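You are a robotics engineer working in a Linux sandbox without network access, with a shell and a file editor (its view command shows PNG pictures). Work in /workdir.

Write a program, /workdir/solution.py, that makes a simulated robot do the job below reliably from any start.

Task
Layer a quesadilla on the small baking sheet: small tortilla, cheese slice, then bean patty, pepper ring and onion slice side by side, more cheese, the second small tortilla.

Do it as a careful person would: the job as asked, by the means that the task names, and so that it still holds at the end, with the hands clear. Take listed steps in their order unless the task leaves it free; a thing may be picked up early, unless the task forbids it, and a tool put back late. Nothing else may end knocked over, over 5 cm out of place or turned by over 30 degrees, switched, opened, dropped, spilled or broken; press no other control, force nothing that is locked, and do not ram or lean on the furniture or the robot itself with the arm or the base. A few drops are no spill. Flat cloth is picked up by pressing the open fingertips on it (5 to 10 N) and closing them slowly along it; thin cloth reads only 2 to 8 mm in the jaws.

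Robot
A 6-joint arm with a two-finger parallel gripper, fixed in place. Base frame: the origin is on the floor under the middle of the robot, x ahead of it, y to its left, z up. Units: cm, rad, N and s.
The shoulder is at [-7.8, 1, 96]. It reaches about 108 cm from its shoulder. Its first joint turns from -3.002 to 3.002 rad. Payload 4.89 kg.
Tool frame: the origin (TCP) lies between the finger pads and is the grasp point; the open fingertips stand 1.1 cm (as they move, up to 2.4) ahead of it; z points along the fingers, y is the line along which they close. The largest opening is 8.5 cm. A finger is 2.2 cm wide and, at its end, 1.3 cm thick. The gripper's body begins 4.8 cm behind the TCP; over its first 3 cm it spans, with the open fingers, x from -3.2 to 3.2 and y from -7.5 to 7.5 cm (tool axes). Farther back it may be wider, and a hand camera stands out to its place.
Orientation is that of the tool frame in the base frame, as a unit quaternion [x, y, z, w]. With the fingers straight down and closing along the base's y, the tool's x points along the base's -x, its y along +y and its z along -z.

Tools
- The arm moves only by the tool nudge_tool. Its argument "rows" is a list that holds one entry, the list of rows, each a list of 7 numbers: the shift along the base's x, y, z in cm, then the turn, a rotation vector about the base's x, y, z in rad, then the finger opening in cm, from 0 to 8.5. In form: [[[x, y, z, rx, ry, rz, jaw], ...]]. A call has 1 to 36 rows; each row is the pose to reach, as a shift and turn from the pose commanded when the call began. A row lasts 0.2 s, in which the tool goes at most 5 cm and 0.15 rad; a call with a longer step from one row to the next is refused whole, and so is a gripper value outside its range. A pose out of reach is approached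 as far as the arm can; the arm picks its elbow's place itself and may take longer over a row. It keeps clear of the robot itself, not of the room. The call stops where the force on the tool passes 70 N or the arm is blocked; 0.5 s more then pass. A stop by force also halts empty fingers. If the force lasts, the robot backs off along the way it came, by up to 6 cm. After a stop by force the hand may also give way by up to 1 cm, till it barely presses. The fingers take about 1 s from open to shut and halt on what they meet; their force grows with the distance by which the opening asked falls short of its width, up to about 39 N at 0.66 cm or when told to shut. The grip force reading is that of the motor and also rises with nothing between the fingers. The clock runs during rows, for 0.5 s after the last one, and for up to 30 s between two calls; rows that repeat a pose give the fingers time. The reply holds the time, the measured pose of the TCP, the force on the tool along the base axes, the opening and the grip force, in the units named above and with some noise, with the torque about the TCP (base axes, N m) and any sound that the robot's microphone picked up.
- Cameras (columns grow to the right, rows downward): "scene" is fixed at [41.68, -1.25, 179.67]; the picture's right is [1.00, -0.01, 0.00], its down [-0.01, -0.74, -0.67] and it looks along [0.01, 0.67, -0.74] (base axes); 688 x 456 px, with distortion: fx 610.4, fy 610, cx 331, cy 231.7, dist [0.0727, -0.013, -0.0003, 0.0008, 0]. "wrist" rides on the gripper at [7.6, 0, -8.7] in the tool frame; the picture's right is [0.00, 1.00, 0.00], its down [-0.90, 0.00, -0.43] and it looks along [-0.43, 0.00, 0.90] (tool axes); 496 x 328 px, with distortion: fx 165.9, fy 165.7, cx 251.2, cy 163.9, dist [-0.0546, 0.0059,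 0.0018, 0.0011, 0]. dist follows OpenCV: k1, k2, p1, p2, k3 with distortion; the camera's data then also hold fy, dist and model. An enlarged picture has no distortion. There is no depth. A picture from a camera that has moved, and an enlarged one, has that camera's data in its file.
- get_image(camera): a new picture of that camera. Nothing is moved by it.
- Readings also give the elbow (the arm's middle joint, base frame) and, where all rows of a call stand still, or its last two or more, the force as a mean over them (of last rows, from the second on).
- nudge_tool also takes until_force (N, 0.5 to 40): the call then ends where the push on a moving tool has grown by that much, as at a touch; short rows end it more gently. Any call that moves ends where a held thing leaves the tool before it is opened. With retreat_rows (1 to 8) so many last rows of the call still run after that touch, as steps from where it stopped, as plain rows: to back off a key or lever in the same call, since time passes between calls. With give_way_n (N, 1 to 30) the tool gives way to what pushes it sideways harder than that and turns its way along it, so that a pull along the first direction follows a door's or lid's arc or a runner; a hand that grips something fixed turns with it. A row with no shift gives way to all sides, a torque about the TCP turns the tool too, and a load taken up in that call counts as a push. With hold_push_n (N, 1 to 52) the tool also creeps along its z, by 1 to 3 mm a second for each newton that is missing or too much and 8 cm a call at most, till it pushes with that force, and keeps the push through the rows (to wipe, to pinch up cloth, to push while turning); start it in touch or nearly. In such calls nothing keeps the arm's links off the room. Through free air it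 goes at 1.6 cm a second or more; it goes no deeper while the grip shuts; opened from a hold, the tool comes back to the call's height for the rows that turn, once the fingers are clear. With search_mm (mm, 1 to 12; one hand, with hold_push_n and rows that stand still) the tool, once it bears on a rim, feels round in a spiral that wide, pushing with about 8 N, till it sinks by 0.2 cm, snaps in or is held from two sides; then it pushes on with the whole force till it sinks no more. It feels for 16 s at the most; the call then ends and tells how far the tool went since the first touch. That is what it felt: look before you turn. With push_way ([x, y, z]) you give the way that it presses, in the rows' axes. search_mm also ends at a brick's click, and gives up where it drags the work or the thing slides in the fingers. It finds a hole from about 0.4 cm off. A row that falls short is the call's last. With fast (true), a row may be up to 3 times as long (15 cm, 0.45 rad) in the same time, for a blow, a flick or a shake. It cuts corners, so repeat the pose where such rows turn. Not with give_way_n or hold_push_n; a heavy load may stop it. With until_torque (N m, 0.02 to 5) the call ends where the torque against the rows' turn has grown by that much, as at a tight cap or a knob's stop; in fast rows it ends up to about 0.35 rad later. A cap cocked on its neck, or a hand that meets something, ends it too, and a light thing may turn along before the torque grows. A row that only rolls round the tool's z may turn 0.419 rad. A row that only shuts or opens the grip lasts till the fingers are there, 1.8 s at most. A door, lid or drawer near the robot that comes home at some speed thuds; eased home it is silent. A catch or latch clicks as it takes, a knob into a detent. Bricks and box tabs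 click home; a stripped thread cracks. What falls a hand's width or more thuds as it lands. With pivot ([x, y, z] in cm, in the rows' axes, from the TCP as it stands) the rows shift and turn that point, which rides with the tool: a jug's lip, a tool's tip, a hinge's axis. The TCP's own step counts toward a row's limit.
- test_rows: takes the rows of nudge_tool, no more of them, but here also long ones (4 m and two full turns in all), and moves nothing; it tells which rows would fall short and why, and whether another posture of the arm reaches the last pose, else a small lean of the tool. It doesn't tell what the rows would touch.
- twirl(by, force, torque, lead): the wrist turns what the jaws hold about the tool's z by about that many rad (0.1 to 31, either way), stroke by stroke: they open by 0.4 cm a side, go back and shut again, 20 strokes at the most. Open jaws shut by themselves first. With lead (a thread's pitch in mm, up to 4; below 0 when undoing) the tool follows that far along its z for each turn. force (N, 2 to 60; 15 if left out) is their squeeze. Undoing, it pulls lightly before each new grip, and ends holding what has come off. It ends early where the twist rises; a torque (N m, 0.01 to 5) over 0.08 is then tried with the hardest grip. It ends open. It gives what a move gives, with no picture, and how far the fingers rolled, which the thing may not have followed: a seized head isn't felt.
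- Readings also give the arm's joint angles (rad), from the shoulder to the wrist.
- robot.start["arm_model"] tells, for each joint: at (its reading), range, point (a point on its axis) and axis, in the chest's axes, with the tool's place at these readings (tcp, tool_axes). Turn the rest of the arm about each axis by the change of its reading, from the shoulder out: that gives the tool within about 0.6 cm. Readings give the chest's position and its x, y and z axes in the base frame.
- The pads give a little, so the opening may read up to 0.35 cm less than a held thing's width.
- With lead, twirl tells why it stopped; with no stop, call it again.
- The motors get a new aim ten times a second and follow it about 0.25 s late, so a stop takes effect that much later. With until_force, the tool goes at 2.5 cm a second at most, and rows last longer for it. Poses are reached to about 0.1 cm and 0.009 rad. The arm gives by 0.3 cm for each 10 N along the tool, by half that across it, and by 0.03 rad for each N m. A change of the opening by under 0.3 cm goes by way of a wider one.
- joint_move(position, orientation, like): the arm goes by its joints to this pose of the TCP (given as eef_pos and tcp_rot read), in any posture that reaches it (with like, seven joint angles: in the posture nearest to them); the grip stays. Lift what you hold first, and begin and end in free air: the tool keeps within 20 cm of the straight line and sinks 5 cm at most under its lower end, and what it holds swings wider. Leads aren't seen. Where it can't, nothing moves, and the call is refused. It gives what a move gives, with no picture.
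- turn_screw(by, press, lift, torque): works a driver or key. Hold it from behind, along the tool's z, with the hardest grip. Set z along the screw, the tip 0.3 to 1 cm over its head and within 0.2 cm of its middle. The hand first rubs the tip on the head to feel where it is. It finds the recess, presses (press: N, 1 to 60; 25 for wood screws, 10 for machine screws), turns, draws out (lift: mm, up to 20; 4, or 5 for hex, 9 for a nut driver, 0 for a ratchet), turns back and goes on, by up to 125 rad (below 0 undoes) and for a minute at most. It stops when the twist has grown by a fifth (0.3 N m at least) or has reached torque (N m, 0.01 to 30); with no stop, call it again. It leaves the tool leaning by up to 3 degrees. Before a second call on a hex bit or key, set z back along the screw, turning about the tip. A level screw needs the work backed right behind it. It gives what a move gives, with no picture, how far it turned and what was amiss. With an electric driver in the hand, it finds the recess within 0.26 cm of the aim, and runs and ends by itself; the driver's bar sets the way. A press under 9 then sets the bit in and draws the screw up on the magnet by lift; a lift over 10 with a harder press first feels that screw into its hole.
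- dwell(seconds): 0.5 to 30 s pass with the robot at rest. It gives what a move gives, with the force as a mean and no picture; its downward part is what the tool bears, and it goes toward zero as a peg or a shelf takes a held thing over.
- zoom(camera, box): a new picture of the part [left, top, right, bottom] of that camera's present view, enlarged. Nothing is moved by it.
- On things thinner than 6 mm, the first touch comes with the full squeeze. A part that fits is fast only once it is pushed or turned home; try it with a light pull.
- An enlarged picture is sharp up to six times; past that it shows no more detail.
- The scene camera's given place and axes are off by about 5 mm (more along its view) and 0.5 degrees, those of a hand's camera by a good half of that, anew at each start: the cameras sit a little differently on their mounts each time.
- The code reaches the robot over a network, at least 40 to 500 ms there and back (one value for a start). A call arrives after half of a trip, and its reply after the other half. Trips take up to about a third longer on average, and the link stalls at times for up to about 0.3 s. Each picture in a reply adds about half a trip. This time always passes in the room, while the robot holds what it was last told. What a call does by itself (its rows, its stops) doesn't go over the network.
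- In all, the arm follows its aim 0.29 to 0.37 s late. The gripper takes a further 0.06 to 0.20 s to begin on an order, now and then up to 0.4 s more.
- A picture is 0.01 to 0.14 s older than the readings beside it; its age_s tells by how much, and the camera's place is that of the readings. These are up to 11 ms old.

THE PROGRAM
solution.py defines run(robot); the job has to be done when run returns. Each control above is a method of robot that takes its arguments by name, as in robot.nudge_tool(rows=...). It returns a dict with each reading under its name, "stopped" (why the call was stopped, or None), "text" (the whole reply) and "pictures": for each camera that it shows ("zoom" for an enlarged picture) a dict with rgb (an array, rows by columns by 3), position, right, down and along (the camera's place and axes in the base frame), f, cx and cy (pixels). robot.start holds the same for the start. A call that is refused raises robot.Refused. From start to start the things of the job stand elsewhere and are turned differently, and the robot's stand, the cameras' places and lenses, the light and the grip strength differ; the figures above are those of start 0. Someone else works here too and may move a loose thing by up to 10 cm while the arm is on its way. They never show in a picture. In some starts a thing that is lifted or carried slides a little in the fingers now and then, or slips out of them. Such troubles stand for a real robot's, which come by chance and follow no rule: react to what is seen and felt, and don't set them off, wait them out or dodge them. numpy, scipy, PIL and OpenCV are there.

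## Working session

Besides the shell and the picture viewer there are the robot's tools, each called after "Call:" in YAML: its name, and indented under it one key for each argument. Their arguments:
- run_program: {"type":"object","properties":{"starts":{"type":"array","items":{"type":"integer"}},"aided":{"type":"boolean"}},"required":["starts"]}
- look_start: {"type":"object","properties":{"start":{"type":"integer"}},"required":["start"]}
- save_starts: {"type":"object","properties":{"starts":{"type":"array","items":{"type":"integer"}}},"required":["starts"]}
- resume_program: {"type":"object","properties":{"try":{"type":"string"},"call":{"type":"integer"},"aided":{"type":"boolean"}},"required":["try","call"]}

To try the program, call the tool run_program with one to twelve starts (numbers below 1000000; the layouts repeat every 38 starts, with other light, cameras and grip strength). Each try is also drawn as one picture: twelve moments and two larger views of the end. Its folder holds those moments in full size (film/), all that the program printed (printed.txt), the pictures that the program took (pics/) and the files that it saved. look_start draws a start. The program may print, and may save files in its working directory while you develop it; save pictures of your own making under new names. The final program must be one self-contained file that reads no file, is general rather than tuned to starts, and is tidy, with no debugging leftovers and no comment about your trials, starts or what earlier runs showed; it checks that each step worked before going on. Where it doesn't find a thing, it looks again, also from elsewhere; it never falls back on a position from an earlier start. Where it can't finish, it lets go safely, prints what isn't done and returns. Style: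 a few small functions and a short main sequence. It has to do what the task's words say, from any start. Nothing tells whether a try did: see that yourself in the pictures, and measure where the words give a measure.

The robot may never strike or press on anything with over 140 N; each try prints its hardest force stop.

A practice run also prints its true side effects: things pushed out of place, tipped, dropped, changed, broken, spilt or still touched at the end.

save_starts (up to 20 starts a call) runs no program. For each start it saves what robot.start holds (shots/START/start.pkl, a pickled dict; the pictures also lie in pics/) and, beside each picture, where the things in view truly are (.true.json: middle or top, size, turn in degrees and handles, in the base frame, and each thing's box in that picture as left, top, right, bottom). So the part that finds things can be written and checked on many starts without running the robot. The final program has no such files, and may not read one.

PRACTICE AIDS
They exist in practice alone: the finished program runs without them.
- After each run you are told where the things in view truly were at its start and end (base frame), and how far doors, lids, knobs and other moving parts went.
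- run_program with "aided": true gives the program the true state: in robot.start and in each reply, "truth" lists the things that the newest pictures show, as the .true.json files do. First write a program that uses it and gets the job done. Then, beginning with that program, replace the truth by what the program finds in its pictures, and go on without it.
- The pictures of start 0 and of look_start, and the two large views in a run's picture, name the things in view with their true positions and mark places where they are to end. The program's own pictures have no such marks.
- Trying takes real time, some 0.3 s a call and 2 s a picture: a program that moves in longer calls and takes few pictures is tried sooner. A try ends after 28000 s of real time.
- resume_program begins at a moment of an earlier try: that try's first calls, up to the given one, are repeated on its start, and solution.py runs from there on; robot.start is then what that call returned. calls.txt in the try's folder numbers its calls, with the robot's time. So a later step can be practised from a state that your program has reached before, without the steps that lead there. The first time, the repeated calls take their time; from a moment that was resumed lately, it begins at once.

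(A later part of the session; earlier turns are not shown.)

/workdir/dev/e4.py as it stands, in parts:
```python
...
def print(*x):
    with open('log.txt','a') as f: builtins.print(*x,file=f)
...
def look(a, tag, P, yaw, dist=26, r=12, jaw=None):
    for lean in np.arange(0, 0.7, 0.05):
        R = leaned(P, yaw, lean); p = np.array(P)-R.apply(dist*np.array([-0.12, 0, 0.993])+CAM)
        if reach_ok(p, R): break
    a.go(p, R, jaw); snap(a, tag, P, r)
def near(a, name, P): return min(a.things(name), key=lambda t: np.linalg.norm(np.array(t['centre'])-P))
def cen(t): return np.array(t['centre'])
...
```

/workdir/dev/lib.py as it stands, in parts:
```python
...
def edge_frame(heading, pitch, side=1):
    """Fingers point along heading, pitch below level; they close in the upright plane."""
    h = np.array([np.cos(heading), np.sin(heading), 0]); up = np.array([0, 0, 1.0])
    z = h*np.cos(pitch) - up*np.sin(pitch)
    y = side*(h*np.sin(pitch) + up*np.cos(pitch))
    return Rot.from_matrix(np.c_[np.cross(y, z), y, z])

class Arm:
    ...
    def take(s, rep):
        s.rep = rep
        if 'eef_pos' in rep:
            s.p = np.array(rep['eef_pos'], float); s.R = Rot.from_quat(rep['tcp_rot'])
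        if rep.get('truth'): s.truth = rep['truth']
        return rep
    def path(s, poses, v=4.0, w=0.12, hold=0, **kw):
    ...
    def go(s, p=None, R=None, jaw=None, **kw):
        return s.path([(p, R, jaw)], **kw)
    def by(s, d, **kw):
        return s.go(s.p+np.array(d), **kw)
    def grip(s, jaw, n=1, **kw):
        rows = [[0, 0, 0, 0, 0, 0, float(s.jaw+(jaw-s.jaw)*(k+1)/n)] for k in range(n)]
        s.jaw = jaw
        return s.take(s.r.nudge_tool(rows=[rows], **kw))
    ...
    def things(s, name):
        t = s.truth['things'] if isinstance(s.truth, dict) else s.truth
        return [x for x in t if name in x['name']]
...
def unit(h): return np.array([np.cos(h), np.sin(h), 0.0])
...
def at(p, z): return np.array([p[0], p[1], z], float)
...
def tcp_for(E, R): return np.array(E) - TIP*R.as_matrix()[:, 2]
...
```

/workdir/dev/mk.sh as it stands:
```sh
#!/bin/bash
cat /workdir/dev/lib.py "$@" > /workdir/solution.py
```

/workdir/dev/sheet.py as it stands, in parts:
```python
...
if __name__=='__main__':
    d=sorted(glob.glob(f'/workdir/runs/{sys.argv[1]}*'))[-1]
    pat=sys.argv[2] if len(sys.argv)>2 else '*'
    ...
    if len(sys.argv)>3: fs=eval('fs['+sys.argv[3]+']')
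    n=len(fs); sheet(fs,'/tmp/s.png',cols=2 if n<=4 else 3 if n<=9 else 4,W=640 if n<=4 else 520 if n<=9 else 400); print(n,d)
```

Call:
run_program:
  starts: [3,4,5,7,8,12,13,24]
  aided: true

```text
start 3: the program ran to its end; ended at 202 s after 125 calls; force stops 0; side effects: none; picture: runs/007_start3/film.png
truly, at the start (base frame, cm): small tortilla middle [24.6, 77.8, 93.3]; small tortilla middle [24.9, 78.4, 93.5]; cheese slice middle [45.7, 35.8, 93.0]; cheese slice middle [53.1, 29.8, 93.0]; red pepper ring middle [53.2, 47.5, 93.5], turned -19.0 degrees; onion slice middle [54.6, 39.2, 93.5], turned -39.0 degrees; black bean patty middle [63.0, 39.5, 93.5], turned -39.0 degrees; small baking sheet middle [36.1, 58.2, 92.3], turned -52.0 degrees; chopping board middle [53.8, 38.2, 92.2], turned -39.0 degrees
truly, at the end (base frame, cm): small tortilla middle [36.3, 57.8, 93.2]; small tortilla middle [37.6, 54.6, 92.2]; cheese slice middle [37.5, 54.1, 92.3]; red pepper ring middle [42.3, 55.8, 92.9], turned -104.0 degrees; small baking sheet middle [36.1, 58.2, 92.3], turned -52.0 degrees; chopping board middle [53.9, 38.4, 92.2], turned -39.0 degrees; turner middle [65.2, 58.1, 92.5], turned -45.0 degrees; round board middle [24.7, 78.1, 92.4], turned -31.0 degrees; cereal bowl middle [65.1, 75.7, 94.9], turned -45.0 degrees; serving plate middle [47.2, 89.7, 92.7], turned -45.0 degrees
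truly, parts that move: blender pulse key slides from 0 (shut) to 2 (open) mm: -0 at the start, -0 to -0 on the way, -0 at the end; left wide cupboard door turns from 0 (shut) to 108 (open) degrees: 0 at the start, 0 to 0 on the way, 0 at the end; right wide cupboard door turns from 0 (shut) to 108 (open) degrees: 0 at the start, 0 to 0 on the way, 0 at the end

start 4: the program ran to its end; ended at 196 s after 125 calls; force stops 0; side effects: none; picture: runs/007_start4/film.png
truly, at the start (base frame, cm): small tortilla middle [23.3, 76.4, 93.3]; small tortilla middle [23.6, 76.9, 93.5]; cheese slice middle [48.7, 41.8, 93.0]; cheese slice middle [56.4, 36.1, 93.0]; red pepper ring middle [55.6, 53.8, 93.5], turned -16.0 degrees; onion slice middle [57.4, 45.6, 93.5], turned -36.0 degrees; black bean patty middle [65.8, 46.3, 93.5], turned -36.0 degrees; small baking sheet middle [39.8, 62.8, 92.3], turned -51.0 degrees
truly, at the end (base frame, cm): small tortilla middle [40.8, 62.6, 93.3]; small tortilla middle [41.9, 63.0, 92.0]; small baking sheet middle [39.8, 62.8, 92.3], turned -51.0 degrees; chopping board middle [56.8, 44.8, 92.2], turned -37.0 degrees; turner middle [68.7, 61.7, 92.5], turned -45.0 degrees; round board middle [23.4, 76.6, 92.4], turned -35.0 degrees; cereal bowl middle [68.6, 79.2, 94.9], turned -45.0 degrees; serving plate middle [50.8, 93.2, 92.7], turned -45.0 degrees
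truly, parts that move: narrow cupboard drawer slides from 0 (shut) to 475 (open) mm: 0 at the start, 0 to 0 on the way, 0 at the end; left wide cupboard door turns from 0 (shut) to 108 (open) degrees: 0 at the start, 0 to 0 on the way, 0 at the end; right wide cupboard door turns from 0 (shut) to 108 (open) degrees: 0 at the start, 0 to 0 on the way, 0 at the end

start 5: the program ran to its end; ended at 211 s after 125 calls; force stops 0; side effects: none; picture: runs/007_start5/film.png
truly, at the start (base frame, cm): small tortilla middle [40.2, 73.0, 93.3]; small tortilla middle [40.7, 73.4, 93.5]; cheese slice middle [68.1, 31.6, 93.0]; cheese slice middle [76.6, 27.2, 93.0]; red pepper ring middle [73.0, 44.5, 93.5], turned -7.0 degrees; onion slice middle [76.1, 36.7, 93.5], turned -27.0 degrees; black bean patty middle [84.2, 38.8, 93.5], turned -27.0 degrees; small baking sheet middle [54.2, 55.1, 92.3], turned -45.0 degrees
truly, at the end (base frame, cm): small tortilla middle [54.2, 54.3, 93.3]; small tortilla middle [55.7, 56.6, 92.0]; cheese slice middle [55.4, 56.5, 92.2]; black bean patty middle [53.5, 60.1, 92.9], turned 6.0 degrees; small baking sheet middle [54.2, 55.1, 92.3], turned -45.0 degrees; chopping board middle [75.6, 35.8, 92.2], turned -27.0 degrees; turner middle [82.9, 54.6, 92.5], turned -45.0 degrees; round board middle [40.5, 73.2, 92.4], turned -52.0 degrees; cereal bowl middle [82.7, 72.1, 94.9], turned -45.0 degrees; serving plate middle [64.9, 86.1, 92.7], turned -45.0 degrees
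truly, parts that move: narrow cupboard drawer slides from 0 (shut) to 475 (open) mm: 0 at the start, 0 to 0 on the way, 0 at the end; left wide cupboard door turns from 0 (shut) to 108 (open) degrees: 0 at the start, 0 to 0 on the way, 0 at the end; right wide cupboard door turns from 0 (shut) to 108 (open) degrees: 0 at the start, 0 to 0 on the way, 0 at the end

start 7: the program ran to its end; ended at 184 s after 125 calls; force stops 0; side effects: none; picture: runs/007_start7/film.png
truly, at the start (base frame, cm): small tortilla middle [23.3, 76.1, 93.3]; small tortilla middle [23.8, 76.4, 93.5]; cheese slice middle [48.2, 40.8, 93.0]; cheese slice middle [54.2, 33.3, 93.0]; red pepper ring middle [58.0, 50.6, 93.5], turned -31.0 degrees; onion slice middle [57.6, 42.2, 93.5], turned -51.0 degrees; black bean patty middle [65.9, 40.8, 93.5], turned -51.0 degrees; small baking sheet middle [37.4, 59.7, 92.3], turned -42.0 degrees; chopping board middle [56.6, 41.4, 92.2], turned -51.0 degrees
truly, at the end (base frame, cm): small tortilla middle [37.3, 60.2, 93.2]; small tortilla middle [36.9, 58.2, 92.0]; onion slice middle [34.9, 55.0, 92.9], turned -56.0 degrees; small baking sheet middle [37.4, 59.7, 92.3], turned -42.0 degrees; chopping board middle [56.9, 41.6, 92.2], turned -52.0 degrees; turner middle [65.2, 58.1, 92.5], turned -45.0 degrees; round board middle [23.6, 76.2, 92.4], turned -66.0 degrees; cereal bowl middle [65.1, 75.7, 94.9], turned -45.0 degrees; serving plate middle [47.2, 89.7, 92.7], turned -45.0 degrees
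truly, parts that move: narrow cupboard drawer slides from 0 (shut) to 475 (open) mm: 0 at the start, 0 to 0 on the way, 0 at the end; left wide cupboard door turns from 0 (shut) to 108 (open) degrees: 0 at the start, 0 to 0 on the way, 0 at the end

start 8: the program ran to its end; ended at 254 s after 126 calls; force stops 0; side effects: none; picture: runs/007_start8/film.png
truly, at the start (base frame, cm): small tortilla middle [32.8, 86.1, 93.3]; small tortilla middle [33.3, 86.5, 93.5]; cheese slice middle [58.5, 51.7, 93.0]; cheese slice middle [62.0, 42.8, 93.0]; red pepper ring middle [70.8, 58.1, 93.5], turned -49.0 degrees; onion slice middle [67.9, 50.2, 93.5], turned -69.0 degrees; black bean patty middle [75.4, 46.4, 93.5], turned -69.0 degrees; small baking sheet middle [48.6, 68.2, 92.3], turned -47.0 degrees; chopping board middle [66.8, 49.8, 92.2], turned -69.0 degrees
truly, at the end (base frame, cm): small tortilla middle [48.1, 70.1, 93.4]; small tortilla middle [50.4, 71.9, 92.1]; cheese slice middle [50.2, 71.8, 92.2]; black bean patty middle [47.9, 76.8, 92.8], turned -48.0 degrees; small baking sheet middle [48.6, 68.2, 92.3], turned -47.0 degrees; chopping board middle [66.9, 49.9, 92.2], turned -69.0 degrees; turner middle [75.8, 68.7, 92.5], turned -45.0 degrees; round board middle [33.0, 86.3, 92.4], turned -54.0 degrees; cereal bowl middle [75.7, 86.3, 94.9], turned -45.0 degrees; serving plate middle [57.8, 100.3, 92.7], turned -45.0 degrees
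truly, parts that move: narrow cupboard drawer slides from 0 (shut) to 475 (open) mm: 0 at the start, 0 to 0 on the way, 0 at the end; left wide cupboard door turns from 0 (shut) to 108 (open) degrees: 0 at the start, 0 to 0 on the way, 0 at the end

start 12: the program ran to its end; ended at 207 s after 125 calls; force stops 0; side effects: none; picture: runs/007_start12/film.png
truly, at the start (base frame, cm): small tortilla middle [34.0, 67.1, 93.3]; small tortilla middle [34.3, 67.6, 93.5]; cheese slice middle [61.1, 32.0, 93.0]; cheese slice middle [68.2, 25.6, 93.0]; red pepper ring middle [69.2, 43.2, 93.5], turned -22.0 degrees; onion slice middle [70.1, 34.9, 93.5], turned -42.0 degrees; black bean patty middle [78.6, 34.8, 93.5], turned -42.0 degrees; small baking sheet middle [52.4, 50.8, 92.3], turned -41.0 degrees; chopping board middle [69.3, 34.0, 92.2], turned -42.0 degrees
truly, at the end (base frame, cm): small tortilla middle [52.2, 51.1, 93.3]; small tortilla middle [50.6, 51.3, 92.1]; small baking sheet middle [52.4, 50.8, 92.3], turned -41.0 degrees; chopping board middle [69.4, 34.1, 92.2], turned -42.0 degrees; turner middle [79.3, 51.1, 92.5], turned -45.0 degrees; round board middle [34.2, 67.4, 92.4], turned -22.0 degrees; cereal bowl middle [79.2, 68.6, 94.9], turned -45.0 degrees; serving plate middle [61.4, 82.6, 92.7], turned -45.0 degrees
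truly, parts that move: narrow cupboard drawer slides from 0 (shut) to 475 (open) mm: 0 at the start, 0 to 0 on the way, 0 at the end; left wide cupboard door turns from 0 (shut) to 108 (open) degrees: 0 at the start, 0 to 0 on the way, 0 at the end; right wide cupboard door turns from 0 (shut) to 108 (open) degrees: 0 at the start, 0 to 0 on the way, 0 at the end

start 13: the program ran to its end; ended at 213 s after 125 calls; force stops 0; side effects: none; picture: runs/007_start13/film.png
truly, at the start (base frame, cm): small tortilla middle [24.0, 69.6, 93.3]; small tortilla middle [24.5, 69.8, 93.5]; cheese slice middle [53.1, 41.6, 93.0]; cheese slice middle [58.5, 33.6, 93.0]; red pepper ring middle [63.7, 50.6, 93.5], turned -36.0 degrees; onion slice middle [62.6, 42.2, 93.5], turned -56.0 degrees; black bean patty middle [70.8, 40.1, 93.5], turned -56.0 degrees; small baking sheet middle [42.7, 56.3, 92.3], turned -47.0 degrees; chopping board middle [61.6, 41.5, 92.2], turned -56.0 degrees; turner middle [72.3, 58.1, 92.5], turned -45.0 degrees
truly, at the end (base frame, cm): small tortilla middle [43.4, 55.8, 93.4]; small tortilla middle [42.0, 54.6, 92.0]; small baking sheet middle [42.7, 56.3, 92.3], turned -47.0 degrees; chopping board middle [61.8, 41.7, 92.2], turned -56.0 degrees; turner middle [72.3, 58.1, 92.5], turned -45.0 degrees; round board middle [24.3, 69.7, 92.4], turned -69.0 degrees; cereal bowl middle [72.1, 75.7, 94.9], turned -45.0 degrees; serving plate middle [54.3, 89.7, 92.7], turned -45.0 degrees
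truly, parts that move: left wide cupboard door turns from 0 (shut) to 108 (open) degrees: 0 at the start, 0 to 0 on the way, 0 at the end; narrow cupboard drawer slides from 0 (shut) to 475 (open) mm: 0 at the start, 0 to 0 on the way, 0 at the end

start 24: the program ran to its end; ended at 209 s after 125 calls; force stops 0; side effects: none; picture: runs/007_start24/film.png
truly, at the start (base frame, cm): small tortilla middle [33.5, 65.6, 93.3]; small tortilla middle [33.9, 66.0, 93.5]; cheese slice middle [55.3, 26.2, 93.0]; cheese slice middle [61.0, 18.4, 93.0]; red pepper ring middle [65.6, 35.6, 93.5], turned -34.0 degrees; onion slice middle [64.8, 27.2, 93.5], turned -54.0 degrees; black bean patty middle [73.0, 25.4, 93.5], turned -54.0 degrees; small baking sheet middle [46.1, 44.9, 92.3], turned -48.0 degrees; round board middle [33.7, 65.8, 92.4], turned -48.0 degrees
truly, at the end (base frame, cm): small tortilla middle [46.3, 45.5, 93.4]; small tortilla middle [46.8, 46.2, 92.0]; red pepper ring middle [51.3, 44.5, 92.9], turned -102.0 degrees; small baking sheet middle [46.1, 44.9, 92.3], turned -48.0 degrees; chopping board middle [63.9, 26.6, 92.2], turned -53.0 degrees; turner middle [75.8, 47.5, 92.5], turned -45.0 degrees; round board middle [33.7, 65.8, 92.4], turned -48.0 degrees; cereal bowl middle [75.6, 65.1, 94.9], turned -45.0 degrees; serving plate middle [57.8, 79.1, 92.7], turned -45.0 degrees
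truly, parts that move: narrow cupboard drawer slides from 0 (shut) to 475 (open) mm: 0 at the start, 0 to 0 on the way, 0 at the end; left wide cupboard door turns from 0 (shut) to 108 (open) degrees: 0 at the start, 0 to 0 on the way, 0 at the end; right wide cupboard door turns from 0 (shut) to 108 (open) degrees: 0 at the start, 0 to 0 on the way, 0 at the end
```

```bash
cd /workdir; for d in runs/007*; do echo $d; grep -E "moved|off" $d/log.txt | grep -vE "moved (patty|ring|onion)(held|over)|98\.[0-9]\] \[" | cut -c1-120 | python3 -c "
import sys,re
print(' '.join(re.sub(r'\s+',' ',re.sub(r'(\d\.\d)\d+(e-\d+)?',r'\1',l)) for l in sys.stdin))"; done
```

```text
runs/007_start12
 off [-0.4 0.4 -0.2]   off [-0.1 -0.4 0.2]   off [-0.1 0.0 0.6 ] [92.3, 93.5]   moved laidring black bean patty [51.3, 54.6, 92.9] [50.0, 54.2, 92.9] 2   off [-0.0 0.0 0.6 ] [92.2, 93.5]   off [-0.1 -0.3 0.7 ] [92.4, 93.6]   off [-0.2 -0.4 1.3]   off [ 0.2 -0.1 1.2] 
runs/007_start13
 off [ 0.4 -0.1 -0.2]   off [-0.1 -0.3 0.2]   off [-0.0 -0.0 0.6 ] [92.3, 93.5]   moved laidring black bean patty [42.5, 59.6, 92.9] [41.4, 58.7, 92.9] 0   off [-0.1 -0.0 0.6 ] [92.1, 93.6]   moved laidonion black bean patty [41.4, 58.7, 92.9] [41.1, 59.2, 92.9] 2   off [ 0.0 -0.0 0.7 ] [92.3, 93.7]   off [-0.3 -0.3 1.4]   off [ 0.3 -0.4 1.3] 
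runs/007_start24
 off [ 0.3 0.4 -0.3]   off [-0.3 -0.2 0.2]   off [-0.0 -0.1 0.7 ] [92.3, 93.5]   moved laidring black bean patty [45.6, 48.7, 92.9] [45.6, 49.7, 92.9] 0   off [-0.0 -0.1 0.7 ] [92.0, 93.7]   moved laidonion red pepper ring [49.8, 44.5, 92.9] [51.3, 44.5, 92.9] 4   moved laidonion black bean patty [45.6, 49.7, 92.9] [46.4, 49.0, 92.9] 0   off [-0.1 0.1 0.7 ] [92.3, 93.5]   off [0.5 0.9 0. ]   off [-0.1 0.2 1.4] 
runs/007_start3
 off [ 0.2 -0.5 -0.2]   off [-0.3 -0.4 0.2]   off [0.1 0.1 0.6 ] [92.3, 93.5]   moved laidring black bean patty [35.7, 61.2, 92.9] [34.1, 60.3, 92.9] 2   off [ 0.1 -0.1 0.5 ] [92.0, 93.7]   moved laidonion red pepper ring [39.9, 56.7, 92.8] [42.3, 55.7, 92.8] 3   moved laidonion black bean patty [34.1, 60.3, 92.9] [35.4, 60.5, 92.8] 4   off [0.0 0.0 0.6 ] [92.3, 93.6]   off [ 0. -0.5 1.3]   off [0. 0.1 1.1] 
runs/007_start4
 off [ 0.9 -0.2 -0.3]   off [-0.4 -0.2 0.2]   off [-0.2 -0.2 0.7 ] [92.0, 93.7]   moved laidring black bean patty [39.6, 65.9, 92.9] [40.0, 66.9, 92.9] 5   off [ 0.2 -0.1 0.7 ] [92.3, 93.5]   off [-0.1 -0.3 0.7 ] [92.3, 93.6]   off [-0.2 -0.2 1.4]   off [0.1 0. 1.3] 
runs/007_start5
 off [-0.2 -0.9 -0.2]   off [-0.3 -0.1 0.2]   off [-0.0 -0.1 0.6 ] [92.3, 93.5]   moved laidring black bean patty [53.2, 57.7, 92.9] [52.8, 60.5, 92.9] 0   off [ 0.0 -0.0 0.6 ] [92.0, 93.9]   moved laidonion red pepper ring [57.5, 53.6, 92.9] [59.0, 53.8, 92.9] 5   moved laidonion black bean patty [52.8, 60.5, 92.9] [53.5, 60.1, 92.9] 0   off [ 0.0 -0.0 0.5 ] [92.0, 93.7]   off [-0.1 -0.2 1.3]   off [0.2 0.1 1.2] 
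runs/007_start7
 off [-0.1 -0.1 -0.2]   off [-0.3 -0.3 0.1]   off [0.1 0.0 0.7 ] [92.3, 93.5]   moved laidring black bean patty [36.7, 63.1, 92.9] [35.4, 61.9, 92.9] 0   off [-0.2 0.1 0.7 ] [92.0, 93.7]   moved laidonion red pepper ring [40.5, 59.0, 92.9] [41.0, 58.6, 92.9] 4   moved laidonion black bean patty [35.4, 61.9, 92.9] [35.7, 60.5, 92.9] 0   off [ 0.3 -0.5 1.5 ] [92.0, 95.4]   moved laidcheese1 onion slice [35.3, 56.5, 93.7] [34.9, 55.0, 92.9] 0   off [-0.2 -1.3 0.1]   off [0. 0.6 1.1] 
runs/007_start8
 off [-0.7 1.9 -0.2]   off [-0.4 -0.3 0.2]   off [-0.0 0.0 0.5 ] [92.0, 93.6]   moved laidring black bean patty [47.0, 73.6, 92.8] [47.8, 75.3, 92.8] 4   off [ 0.0 -0.0 0.7 ] [92.3, 93.6]   moved laidonion red pepper ring [51.3, 69.3, 93.0] [51.0, 70.5, 92.9] 0   moved laidonion black bean patty [47.8, 75.3, 92.8] [47.9, 76.8, 92.8] 4   off [-0.0 -0.0 0.5 ] [92.0, 93.6]   off [-0.1 -0.1 1.3]   off [0.2 0. 1.3] 
```

```bash
cd /workdir; python3 - <<'E'
import pickle,glob,numpy as np
for s in [3,5,8,13]:
    print(s)
    for f in sorted(glob.glob(f'runs/007_start{s}/d*.pkl')):
        d=pickle.load(open(f,'rb'))
        if not any(k in d['tag'] for k in['laid','over','end']) or d['tag']=='tort1over': continue
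        S=[t for t in d['truth'] if 'sheet' in t['name']][0]['centre']
        o=[]
        for t in d['truth']:
            c=np.array(t['centre'])-S
            if np.linalg.norm(c[:2])<10 and c[2]<1.6 and 'sheet' not in t['name']:
                ang=t.get('yaw') if 'yaw' in t else ''
                o.append(f"{t['name'].split()[-1][:4]}({c[0]:.1f},{c[1]:.1f}|{t.get('top_z',ang)})")
        if s in (3,5): print('  ',d['tag'],' '.join(o))
E
grep -n "" runs/007_start3/calls.txt | sed -n '36,56p' | cut -d: -f2 | tr '\n' ';'
```

```text
3
   laid1 tort(0.2,-0.5|92.7)
   cheese0over tort(0.2,-0.5|92.7)
   laidcheese0 tort(0.2,-0.5|92.7) slic(-0.1,-0.9|92.7)
   pattyover tort(0.2,-0.5|92.7) slic(-0.1,-0.9|92.7)
   laidpatty tort(0.6,-1.1|92.7) slic(0.3,-1.5|92.8) patt(-0.4,3.0|-31.0)
   ringover tort(0.6,-1.1|92.7) slic(0.3,-1.5|92.8) patt(-0.4,3.0|-31.0)
   laidring tort(-1.0,-1.9|92.7) slic(-1.3,-2.3|92.8) ring(3.8,-1.5|-112.0) patt(-2.0,2.1|-29.0)
   onionover tort(-1.0,-1.9|92.7) slic(-1.3,-2.3|92.8) ring(3.8,-1.5|-112.0) patt(-2.0,2.1|-29.0)
   laidonion tort(1.5,-3.6|94.0) slic(1.3,-4.1|93.0) ring(6.2,-2.5|-105.0) slic(-2.0,-2.8|-34.0) patt(-0.7,2.3|-45.0)
   cheese1over tort(1.5,-3.6|94.0) slic(1.3,-4.1|93.0) ring(6.2,-2.5|-105.0) slic(-2.0,-2.8|-34.0) patt(-0.7,2.3|-45.0)
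   laidcheese1 tort(1.5,-3.6|94.0) slic(1.4,-4.1|93.1) slic(-0.1,-1.4|93.8) ring(6.2,-2.4|-104.0) slic(-1.9,-2.8|-34.0) patt(-0.7,2.3|-45.0)
   tort2over tort(1.5,-3.6|94.0) slic(1.4,-4.1|93.1) slic(-0.1,-1.4|93.8) ring(6.2,-2.4|-104.0) slic(-1.9,-2.8|-34.0) patt(-0.7,2.3|-45.0)
   end tort(0.2,-0.4|94.0) tort(1.5,-3.6|94.0) slic(1.4,-4.1|93.0) slic(-0.1,-1.4|93.7) ring(6.2,-2.4|-104.0) slic(-1.9,-2.8|-34.0) patt(-0.7,2.3|-45.0)
5
   laid1 tort(-0.2,-0.9|92.8)
   cheese0over tort(-0.2,-0.9|92.8)
   laidcheese0 tort(-0.2,-1.0|92.7) slic(-0.5,-1.0|92.8)
   pattyover tort(-0.2,-1.0|92.7) slic(-0.5,-1.0|92.8)
   laidpatty tort(0.1,-1.3|92.8) slic(-0.2,-1.4|92.9) patt(-1.0,2.6|-8.0)
   ringover tort(0.1,-1.3|92.8) slic(-0.2,-1.4|92.9) patt(-1.0,2.6|-8.0)
   laidring tort(0.3,1.7|92.8) slic(0.1,1.6|92.8) ring(3.3,-1.5|-85.0) patt(-1.4,5.4|1.0)
   onionover tort(0.3,1.7|92.8) slic(0.1,1.6|92.8) ring(3.3,-1.5|-85.0) patt(-1.4,5.4|1.0)
   laidonion tort(1.5,1.5|92.3) slic(1.2,1.5|92.3) ring(4.8,-1.3|-79.0) slic(-2.4,-3.0|-9.0) patt(-0.7,5.0|6.0)
   cheese1over tort(1.5,1.5|92.3) slic(1.2,1.5|92.3) ring(4.8,-1.3|-79.0) slic(-2.4,-3.0|-9.0) patt(-0.7,5.0|6.0)
   laidcheese1 tort(1.5,1.5|92.2) slic(1.2,1.4|92.3) slic(-0.6,-1.2|93.7) ring(4.7,-1.2|-80.0) slic(-2.4,-3.0|-9.0) patt(-0.7,5.0|6.0)
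   tort2over tort(1.5,1.5|92.2) slic(1.2,1.4|92.3) slic(-0.6,-1.2|93.7) ring(4.7,-1.2|-80.0) slic(-2.4,-3.0|-9.0) patt(-0.7,5.0|6.0)
   end tort(0.0,-0.8|93.9) tort(1.5,1.5|92.2) slic(1.2,1.4|92.3) slic(-0.6,-1.2|93.7) ring(4.7,-1.2|-79.0) slic(-2.4,-3.0|-9.0) patt(-0.7,5.0|6.0)
8
13
36 63.4 s zoom;37 67.4 s nudge_tool;38 67.5 s zoom;39 69.0 s nudge_tool;40 69.1 s zoom;41 70.2 s nudge_tool;42 72.7 s nudge_tool;43 75.0 s nudge_tool;44 76.6 s nudge_tool;45 76.7 s zoom;46 80.0 s nudge_tool;47 80.1 s zoom;48 81.6 s nudge_tool;49 83.2 s nudge_tool;50 84.6 s nudge_tool;51 86.2 s nudge_tool;52 87.6 s nudge_tool;53 87.7 s zoom;54 90.7 s nudge_tool;55 90.8 s zoom;56 92.3 s nudge_tool;
```

```bash
cd /workdir; grep -E "^(set|grip|lift) " runs/007_start5/log.txt | cut -c1-100 | sed -n '3,9p'; sed -n '54,68p' runs/007_start5/calls.txt | tr '\n' ';'
cat > dev/e5.py <<'E'

def run(robot):
    a = Arm(robot); a.jaw = 4.85
    a.take(robot.get_image(camera='wrist'))
    def show(tag):
        t = [x for x in a.things('tort') if x['centre'][2] < 92.6][0]; r = a.things('ring')[0]
        print(tag, a.rep['time'], a.p[2], a.rep['contact_force'], t['centre'][:2], r['foot_top_z'], r['tilt'])
    show('start')
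    a.go(at(a.p, 95.2), v=1); show('low')
    for k in range(10):
        a.by(-Z*0.1); show(k)
    a.take(robot.dwell(seconds=2)); show('dwell')
    a.grip(6.3); show('open'); a.by(Z*5, v=1.5); show('up')
E
dev/mk.sh dev/e5.py
```

```text
grip t 81.7 p [84.29, 38.81, 95.15] F [0.0, 1.0, 2.4] T [0.02, -0.02, 0.04] gap 5.22 ff 9.3 None
lift t 83.3 p [84.25, 38.93, 100.09] F [0.0, 0.4, 0.5] T [0.03, -0.01, -0.01] gap 5.22 ff 10.0 None
set t 90.2 p [53.22, 57.69, 94.54] F [-0.4, 0.5, 0.8] T [0.02, -0.03, 0.02] gap 5.22 ff 9.5 stopped 
grip t 104.2 p [73.06, 44.52, 95.2] F [-0.4, 0.4, 0.9] T [0.0, -0.01, 0.01] gap 5.28 ff 16.2 None
lift t 105.8 p [73.05, 44.53, 100.17] F [1.3, -0.7, -0.8] T [-0.03, 0.03, -0.03] gap 5.28 ff 16.4 No
set t 112.8 p [57.42, 53.63, 94.59] F [0.3, 0.0, 1.4] T [-0.03, 0.06, -0.01] gap 5.34 ff 16.1 stoppe
grip t 127.0 p [76.01, 36.73, 95.21] F [-0.7, 0.0, -0.4] T [-0.02, -0.03, 0.03] gap 4.91 ff 8.7 None
54 97.5 s nudge_tool;55 97.6 s zoom;56 99.1 s nudge_tool;57 99.2 s zoom;58 100.3 s nudge_tool;59 102.8 s nudge_tool;60 104.2 s nudge_tool;61 105.8 s nudge_tool;62 106.0 s zoom;63 109.5 s nudge_tool;64 109.7 s zoom;65 111.2 s nudge_tool;66 112.8 s nudge_tool;67 113.9 s nudge_tool;68 115.5 s nudge_tool;
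```

Call:
resume_program:
  try: "007_start5"
  call: 64
  aided: true

```text
start 5: the program crashed; ended at 105 s after 1 calls; force stops 0; side effects: q veg pepper is still touched; picture: runs/008_start5/film.png
truly, at the start (base frame, cm): small tortilla middle [40.2, 73.0, 93.3]; small tortilla middle [40.7, 73.4, 93.5]; cheese slice middle [68.1, 31.6, 93.0]; cheese slice middle [76.6, 27.2, 93.0]; red pepper ring middle [73.0, 44.5, 93.5], turned -7.0 degrees; onion slice middle [76.1, 36.7, 93.5], turned -27.0 degrees; black bean patty middle [84.2, 38.8, 93.5], turned -27.0 degrees; small baking sheet middle [54.2, 55.1, 92.3], turned -45.0 degrees
truly, at the end (base frame, cm): small tortilla middle [40.2, 73.0, 93.3]; small tortilla middle [53.9, 53.0, 92.1]; cheese slice middle [53.5, 53.0, 92.3]; cheese slice middle [76.6, 27.2, 93.0]; red pepper ring middle [57.5, 53.5, 98.3], turned -85.0 degrees; onion slice middle [76.1, 36.7, 93.5], turned -27.0 degrees; black bean patty middle [53.2, 57.7, 92.9], turned -6.0 degrees; small baking sheet middle [54.2, 55.1, 92.3], turned -45.0 degrees; turner middle [82.9, 54.6, 92.5], turned -45.0 degrees; chopping board middle [75.6, 35.7, 92.2], turned -27.0 degrees; cereal bowl middle [82.7, 72.1, 94.9], turned -45.0 degrees; serving plate middle [64.9, 86.1, 92.7], turned -45.0 degrees; lime middle [85.8, 86.7, 93.9]; trivet middle [100.8, 59.0, 92.4], turned -45.0 degrees
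truly, parts that move: narrow cupboard drawer slides from 0 (shut) to 475 (open) mm: 0 at the start, 0 to 0 on the way, 0 at the end; left wide cupboard door turns from 0 (shut) to 108 (open) degrees: 0 at the start, 0 to 0 on the way, 0 at the end; right wide cupboard door turns from 0 (shut) to 108 (open) degrees: 0 at the start, 0 to 0 on the way, 0 at the end
Traceback (most recent call last):
  File "solution.py", line 80, in run
    show('start')
    ~~~~^^^^^^^^^
  File "solution.py", line 79, in show
    print(tag, a.rep['time'], a.p[2], a.rep['contact_force'], t['centre'][:2], r['foot_top_z'], r['tilt'])
               ~~~~~^^^^^^^^
KeyError: 'time'
```

```bash
cd /workdir; python3 - <<'E'
s=open('dev/e5.py').read()
s=s.replace("a = Arm(robot); a.jaw = 4.85\n    a.take(robot.get_image(camera='wrist'))","robot.get_image(camera='wrist'); robot.start.update(robot.dwell(seconds=0.5)); a = Arm(robot); a.jaw = 4.85")
s=s.replace("for k in range(10)","for k in range(8)")
open('dev/e5.py','w').write(s)
E
dev/mk.sh dev/e5.py
```

```text
(no output)
```

Call:
resume_program:
  try: "007_start5"
  call: 64
  aided: true

```text
start 5: the program ran to its end; ended at 121 s after 14 calls; force stops 0; side effects: none; picture: runs/009_start5/film.png
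truly, at the start (base frame, cm): small tortilla middle [40.2, 73.0, 93.3]; small tortilla middle [40.7, 73.4, 93.5]; cheese slice middle [68.1, 31.6, 93.0]; cheese slice middle [76.6, 27.2, 93.0]; red pepper ring middle [73.0, 44.5, 93.5], turned -7.0 degrees; onion slice middle [76.1, 36.7, 93.5], turned -27.0 degrees; black bean patty middle [84.2, 38.8, 93.5], turned -27.0 degrees; small baking sheet middle [54.2, 55.1, 92.3], turned -45.0 degrees
truly, at the end (base frame, cm): small tortilla middle [40.2, 73.0, 93.3]; small tortilla middle [53.7, 53.1, 92.1]; cheese slice middle [50.6, 52.3, 92.5]; cheese slice middle [76.6, 27.2, 93.0]; red pepper ring middle [57.5, 53.6, 92.7], turned -85.0 degrees; onion slice middle [76.1, 36.7, 93.5], turned -27.0 degrees; black bean patty middle [52.1, 56.9, 92.9], turned -23.0 degrees; small baking sheet middle [54.2, 55.1, 92.3], turned -45.0 degrees; turner middle [82.9, 54.6, 92.5], turned -45.0 degrees; chopping board middle [75.6, 35.7, 92.2], turned -27.0 degrees; cereal bowl middle [82.7, 72.1, 94.9], turned -45.0 degrees; serving plate middle [64.9, 86.1, 92.7], turned -45.0 degrees; lime middle [85.8, 86.7, 93.9]; trivet middle [100.8, 59.0, 92.4], turned -45.0 degrees
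start 106.2 100.05 [0.0, 0.4, -0.5] [53.9, 53.0] [97.7, 98.9] 0
low 108.0 95.17 [0.2, 0.4, 0.5] [53.9, 53.0] [92.8, 94.1] 0
0 109.0 95.09 [0.1, 0.0, 0.1] [53.9, 53.0] [92.7, 94.0] 0
1 110.0 94.97 [-0.1, -0.3, 0.3] [53.9, 53.0] [92.6, 93.8] 0
2 110.9 94.85 [1.1, 0.5, -0.3] [53.9, 53.0] [92.5, 93.7] 0
3 111.9 94.77 [1.0, 1.1, 0.3] [53.9, 53.0] [92.4, 93.6] 0
4 112.9 94.64 [-0.1, 0.4, 0.4] [53.9, 53.0] [92.3, 93.5] 0
5 113.8 94.58 [-0.2, 0.4, 0.6] [52.7, 52.4] [92.3, 93.5] 0
6 114.8 94.44 [-0.2, 0.0, -0.1] [51.3, 51.7] [92.1, 93.3] 0
7 115.7 94.39 [-1.2, -0.4, 0.3] [51.4, 51.8] [92.1, 93.3] 0
dwell 118.4 94.39 [0.0, -1.2, 0.9] [53.4, 52.9] [92.1, 93.3] 0
open 119.8 94.39 [-0.2, -0.4, 0.5] [53.7, 53.1] [92.1, 93.3] 0
up 121.3 99.42 [-0.3, 0.2, 0.0] [53.7, 53.1] [92.1, 93.3] 0
```

```bash
cd /workdir; cat > dev/dat.py <<'E'
import pickle,glob,numpy as np,cv2,sys
from scipy.spatial.transform import Rotation as Rot
def load(pat): return [dict(pickle.load(open(f,'rb')),f=f) for f in sorted(glob.glob('/workdir/runs/'+pat))]
def tile(ims,out='/tmp/s.png',cols=4,W=400,H=None,labels=None):
    H=H or int(W*.68); o=[]
    for i,im in enumerate(ims):
        s=min(W/im.shape[1],H/im.shape[0]); im=cv2.resize(im,None,fx=s,fy=s,interpolation=cv2.INTER_AREA if s<1 else cv2.INTER_CUBIC)[:H,:W]
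        if im.ndim==2: im=np.dstack([im]*3)
        im=cv2.copyMakeBorder(np.ascontiguousarray(im[:,:,::-1]),0,H-im.shape[0],0,W-im.shape[1],0)
        if labels: cv2.putText(im,labels[i],(3,14),0,0.45,(0,0,255),1)
        o.append(im)
    while len(o)%cols: o.append(o[0]*0)
    cv2.imwrite(out,np.vstack([np.hstack(o[k:k+cols]) for k in range(0,len(o),cols)]))
def lab(d): return d['f'].split('/')[-2].replace('start','s')+' '+d['tag']
E
python3 - <<'E'
import sys; sys.path.insert(0,'dev')
from dat import *
for k in ['patty','ring','onion']:
    o=[]
    for a,b in zip(load(f'00[67]*/d*_{k}held.pkl'),load(f'00[67]*/d*_{k}over.pkl')):
        r=[Rot.from_quat(d['q']).inv().apply(np.array([t for t in d['truth'] if k in t['name']][0]['centre'])-d['p']) for d in (a,b)]
        o.append(str(np.round(r[1]-r[0],1)))
    print(k,' '.join(o), r[0])
D=load('007*/d*_laid1.pkl'); tile([d['pic']['rgb'] for d in D],labels=[lab(d) for d in D])
E
```

```text
patty [-0.1 -0.   0. ] [ 0. -0.  0.] [ 0.  -0.1 -0. ] [-0.  0.  0.] [ 0.   0.1 -0.1] [-0. -0. -0.] [-0.1 -0.   0. ] [0.  0.1 0. ] [-0.   0.1  0. ] [-0.1  0.  -0. ] [ 0.09706765 -0.02180732  1.81038734]
ring [-0.   0.1 -0. ] [0.  0.1 0. ] [ 0. -0.  0.] [ 0. -0. -0.] [ 0.1  0.  -0. ] [-0. -0.  0.] [-0.  -0.1 -0. ] [0.1 0.  0. ] [0.  0.1 0. ] [0. 0. 0.] [-0.07642143  0.01082791  1.86489746]
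onion [-0.1  0.  -0.1] [-0.  -0.1  0.1] [-0.  0.  0.] [-0. -0. -0.] [ 0.  0. -0.] [ 0. -0. -0.] [-0.1  0.   0. ] [-0.1 -0.1  0. ] [-0. -0. -0.] [0.1 0.  0.1] [-0.02217324 -0.02194287  1.56997671]
```

View /tmp/s.png

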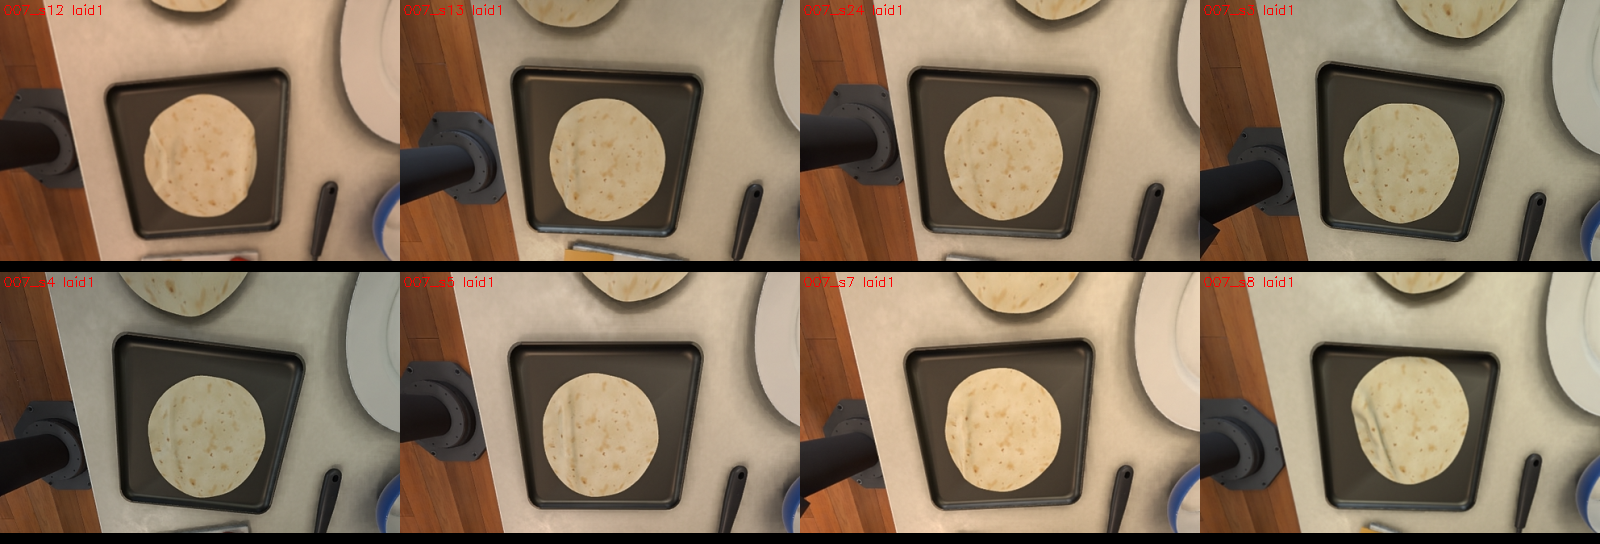

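```bash
cd /workdir; sed -n '1,/^def run/p' dev/e4.py | head -n -1 > dev/base4.py; cat > dev/e6.py <<'E'
def run(robot):
    a = Arm(robot); a.seen = {}
    S = cen(a.things('sheet')[0]); c = cen(a.things('tortilla')[-1])
    H = np.radians(45); u = unit(H); side = H-np.pi/2
    order = ['V1', 'V2', 'V3', 'V4']; k0 = int(S[0]*10) % 4
    for k in range(8):
        V = order[(k+k0) % 4]
        R = edge_frame(H, np.pi/2); g = c-u*4.7
        a.go(at(g, 103), R, 3.0); a.go(at(g, c[2]+3.6))
        a.by([0, 0, -2.5], v=0.3, until_force=3); zt = a.p[2]
        a.grip(0, n=12, hold_push_n=6); gap = a.rep['finger_gap']
        pitch = np.radians({'V1': 75, 'V2': 60, 'V3': 90, 'V4': 75}[V]); R = edge_frame(H, pitch)
        a.path([(a.p+Z*3, None, None), (tcp_for(at(c+u*3, 108), R), R, None)], v=1.5)
        far = S+u*8.2; y = R.as_matrix()[:, 1]
        a.go(tcp_for(at(far+u*0.3, 106.5), R), R, v=2)
        if V == 'V2':
            a.path([(tcp_for(at(far-u*0.5, 104.5), R), None, None), (tcp_for(at(far-u*10.5, 95), R), None, None)], v=0.8)
            a.go(a.p-u*1.5, jaw=4, v=0.5)
        else:
            a.path([(tcp_for(at(far-u*0.5, 104.5), R), None, None), (tcp_for(at(far-u*10.8, 93.6), R), None, None)], v=0.8)
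            a.by([0, 0, -3], v=0.2, until_force=2)
            if V == 'V3': a.go(a.p-u*2.5, jaw=5, v=0.2, hold_push_n=2)
            elif V == 'V1': a.go(a.p+y*1.5-u*3.5, jaw=3, v=0.2)
            else:
                a.go(a.p+y*1.0, jaw=2, v=0.3); a.by(-u*3.5, v=0.3, hold_push_n=3, push_way=[0, 0, -1])
        a.by(Z*4)
        look(a, 'laid'+V, at(S, 92), side, 28, 13, 3); t = near(a, 'tortilla', S); c = cen(t); S = cen(a.things('sheet')[0])
        print(V, 'gap', gap, 'off', round((c-S)@u, 1), round((c-S)@unit(H+np.pi/2), 1), 'top', t['top_z'], 'sheet', S)
E
dev/mk.sh dev/base4.py dev/e6.py
```

```text
(no output)
```

Call:
run_program:
  starts: [9,11]
  aided: true

```text
start 9: the program ran to its end; ended at 207 s after 96 calls; force stops 0; side effects: none; picture: runs/010_start9/film.png
truly, at the start (base frame, cm): small tortilla middle [20.3, 70.3, 93.3]; small tortilla middle [20.9, 70.4, 93.5]; cheese slice middle [51.8, 35.4, 93.0]; cheese slice middle [57.8, 27.9, 93.0]; red pepper ring middle [61.7, 45.2, 93.5], turned -32.0 degrees; onion slice middle [61.2, 36.7, 93.5], turned -52.0 degrees; black bean patty middle [69.5, 35.3, 93.5], turned -52.0 degrees; small baking sheet middle [40.7, 51.8, 92.3], turned -47.0 degrees
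truly, at the end (base frame, cm): small tortilla middle [20.3, 70.3, 93.3]; small tortilla middle [39.9, 51.5, 92.3]; cheese slice middle [51.8, 35.4, 93.0]; cheese slice middle [57.8, 27.9, 93.0]; red pepper ring middle [61.7, 45.2, 93.5], turned -32.0 degrees; onion slice middle [61.2, 36.7, 93.5], turned -52.0 degrees; black bean patty middle [69.5, 35.3, 93.5], turned -52.0 degrees; small baking sheet middle [39.8, 50.8, 92.3], turned -47.0 degrees; chopping board middle [60.3, 36.0, 92.2], turned -52.0 degrees; turner middle [68.7, 54.6, 92.5], turned -45.0 degrees; cereal bowl middle [68.6, 72.2, 94.9], turned -45.0 degrees; serving plate middle [50.7, 86.1, 92.7], turned -45.0 degrees
truly, parts that move: narrow cupboard drawer slides from 0 (shut) to 475 (open) mm: 0 at the start, 0 to 0 on the way, 0 at the end; left wide cupboard door turns from 0 (shut) to 108 (open) degrees: 0 at the start, 0 to 0 on the way, 0 at the end

start 11: the program ran to its end; ended at 237 s after 96 calls; force stops 0; side effects: none; picture: runs/010_start11/film.png
truly, at the start (base frame, cm): small tortilla middle [30.6, 72.0, 93.3]; small tortilla middle [30.8, 72.5, 93.5]; cheese slice middle [56.0, 35.5, 93.0]; cheese slice middle [62.9, 28.8, 93.0]; red pepper ring middle [64.6, 46.5, 93.5], turned -24.0 degrees; onion slice middle [65.2, 38.1, 93.5], turned -44.0 degrees; black bean patty middle [73.6, 37.7, 93.5], turned -44.0 degrees; small baking sheet middle [48.1, 53.9, 92.3], turned -50.0 degrees
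truly, at the end (base frame, cm): small tortilla middle [30.6, 72.0, 93.3]; small tortilla middle [48.4, 54.4, 92.3]; cheese slice middle [56.0, 35.5, 93.0]; cheese slice middle [62.9, 28.8, 93.0]; red pepper ring middle [64.6, 46.5, 93.5], turned -24.0 degrees; onion slice middle [65.2, 38.1, 93.5], turned -44.0 degrees; black bean patty middle [73.6, 37.7, 93.5], turned -44.0 degrees; small baking sheet middle [48.1, 53.9, 92.3], turned -50.0 degrees; chopping board middle [64.3, 37.2, 92.2], turned -44.0 degrees; turner middle [75.8, 54.6, 92.5], turned -45.0 degrees; cereal bowl middle [75.6, 72.2, 94.9], turned -45.0 degrees; serving plate middle [57.8, 86.1, 92.7], turned -45.0 degrees
truly, parts that move: narrow cupboard drawer slides from 0 (shut) to 475 (open) mm: 0 at the start, 0 to 0 on the way, 0 at the end; left wide cupboard door turns from 0 (shut) to 108 (open) degrees: 0 at the start, 0 to 0 on the way, 0 at the end
```

```bash
cd /workdir; cat runs/010*/log.txt; python3 - <<'E'
import sys; sys.path.insert(0,'dev')
from dat import *
D=load('010*/d*.pkl'); tile([d['pic']['rgb'] for d in D],labels=[lab(d) for d in D],W=330)
E
```

```text
V2 gap 0.28 off 0.3 0.1 top 93.2 sheet [48.1 53.9 92.3]
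V3 gap 0.33 off 0.7 0.3 top 93.3 sheet [48.1 53.9 92.3]
V4 gap 0.32 off -0.8 0.2 top 93.8 sheet [48.1 53.9 92.3]
V1 gap 0.33 off 0.3 -0.1 top 94.0 sheet [48.1 53.9 92.3]
V2 gap 0.34 off 0.3 0.6 top 94.0 sheet [48.1 53.9 92.3]
V3 gap 0.35 off 0.4 -0.1 top 93.7 sheet [48.1 53.9 92.3]
V4 gap 0.3 off -0.2 0.9 top 94.0 sheet [48.1 53.9 92.3]
V1 gap 0.41 off 0.6 0.1 top 94.1 sheet [48.1 53.9 92.3]
V4 gap 0.33 off -1.1 -0.2 top 94.2 sheet [40.7 51.8 92.3]
V1 gap 0.29 off 0.4 -0.2 top 94.2 sheet [40.7 51.8 92.3]
V2 gap 0.69 off 0.1 -0.1 top 94.3 sheet [40.7 51.8 92.3]
V3 gap 0.46 off 1.1 0.6 top 93.9 sheet [40.7 51.8 92.3]
  moved laidV4 small baking sheet [40.7, 51.8, 92.3] [40.1, 51.1, 92.3] 0
V4 gap 0.45 off 0.3 0.3 top 94.0 sheet [40.1 51.1 92.3]
V1 gap 0.44 off 0.7 -0.1 top 94.1 sheet [39.8 50.8 92.3]
V2 gap 0.46 off -0.2 -0.4 top 94.0 sheet [39.8 50.8 92.3]
V3 gap 0.45 off 0.6 0.4 top 94.1 sheet [39.8 50.8 92.3]
```

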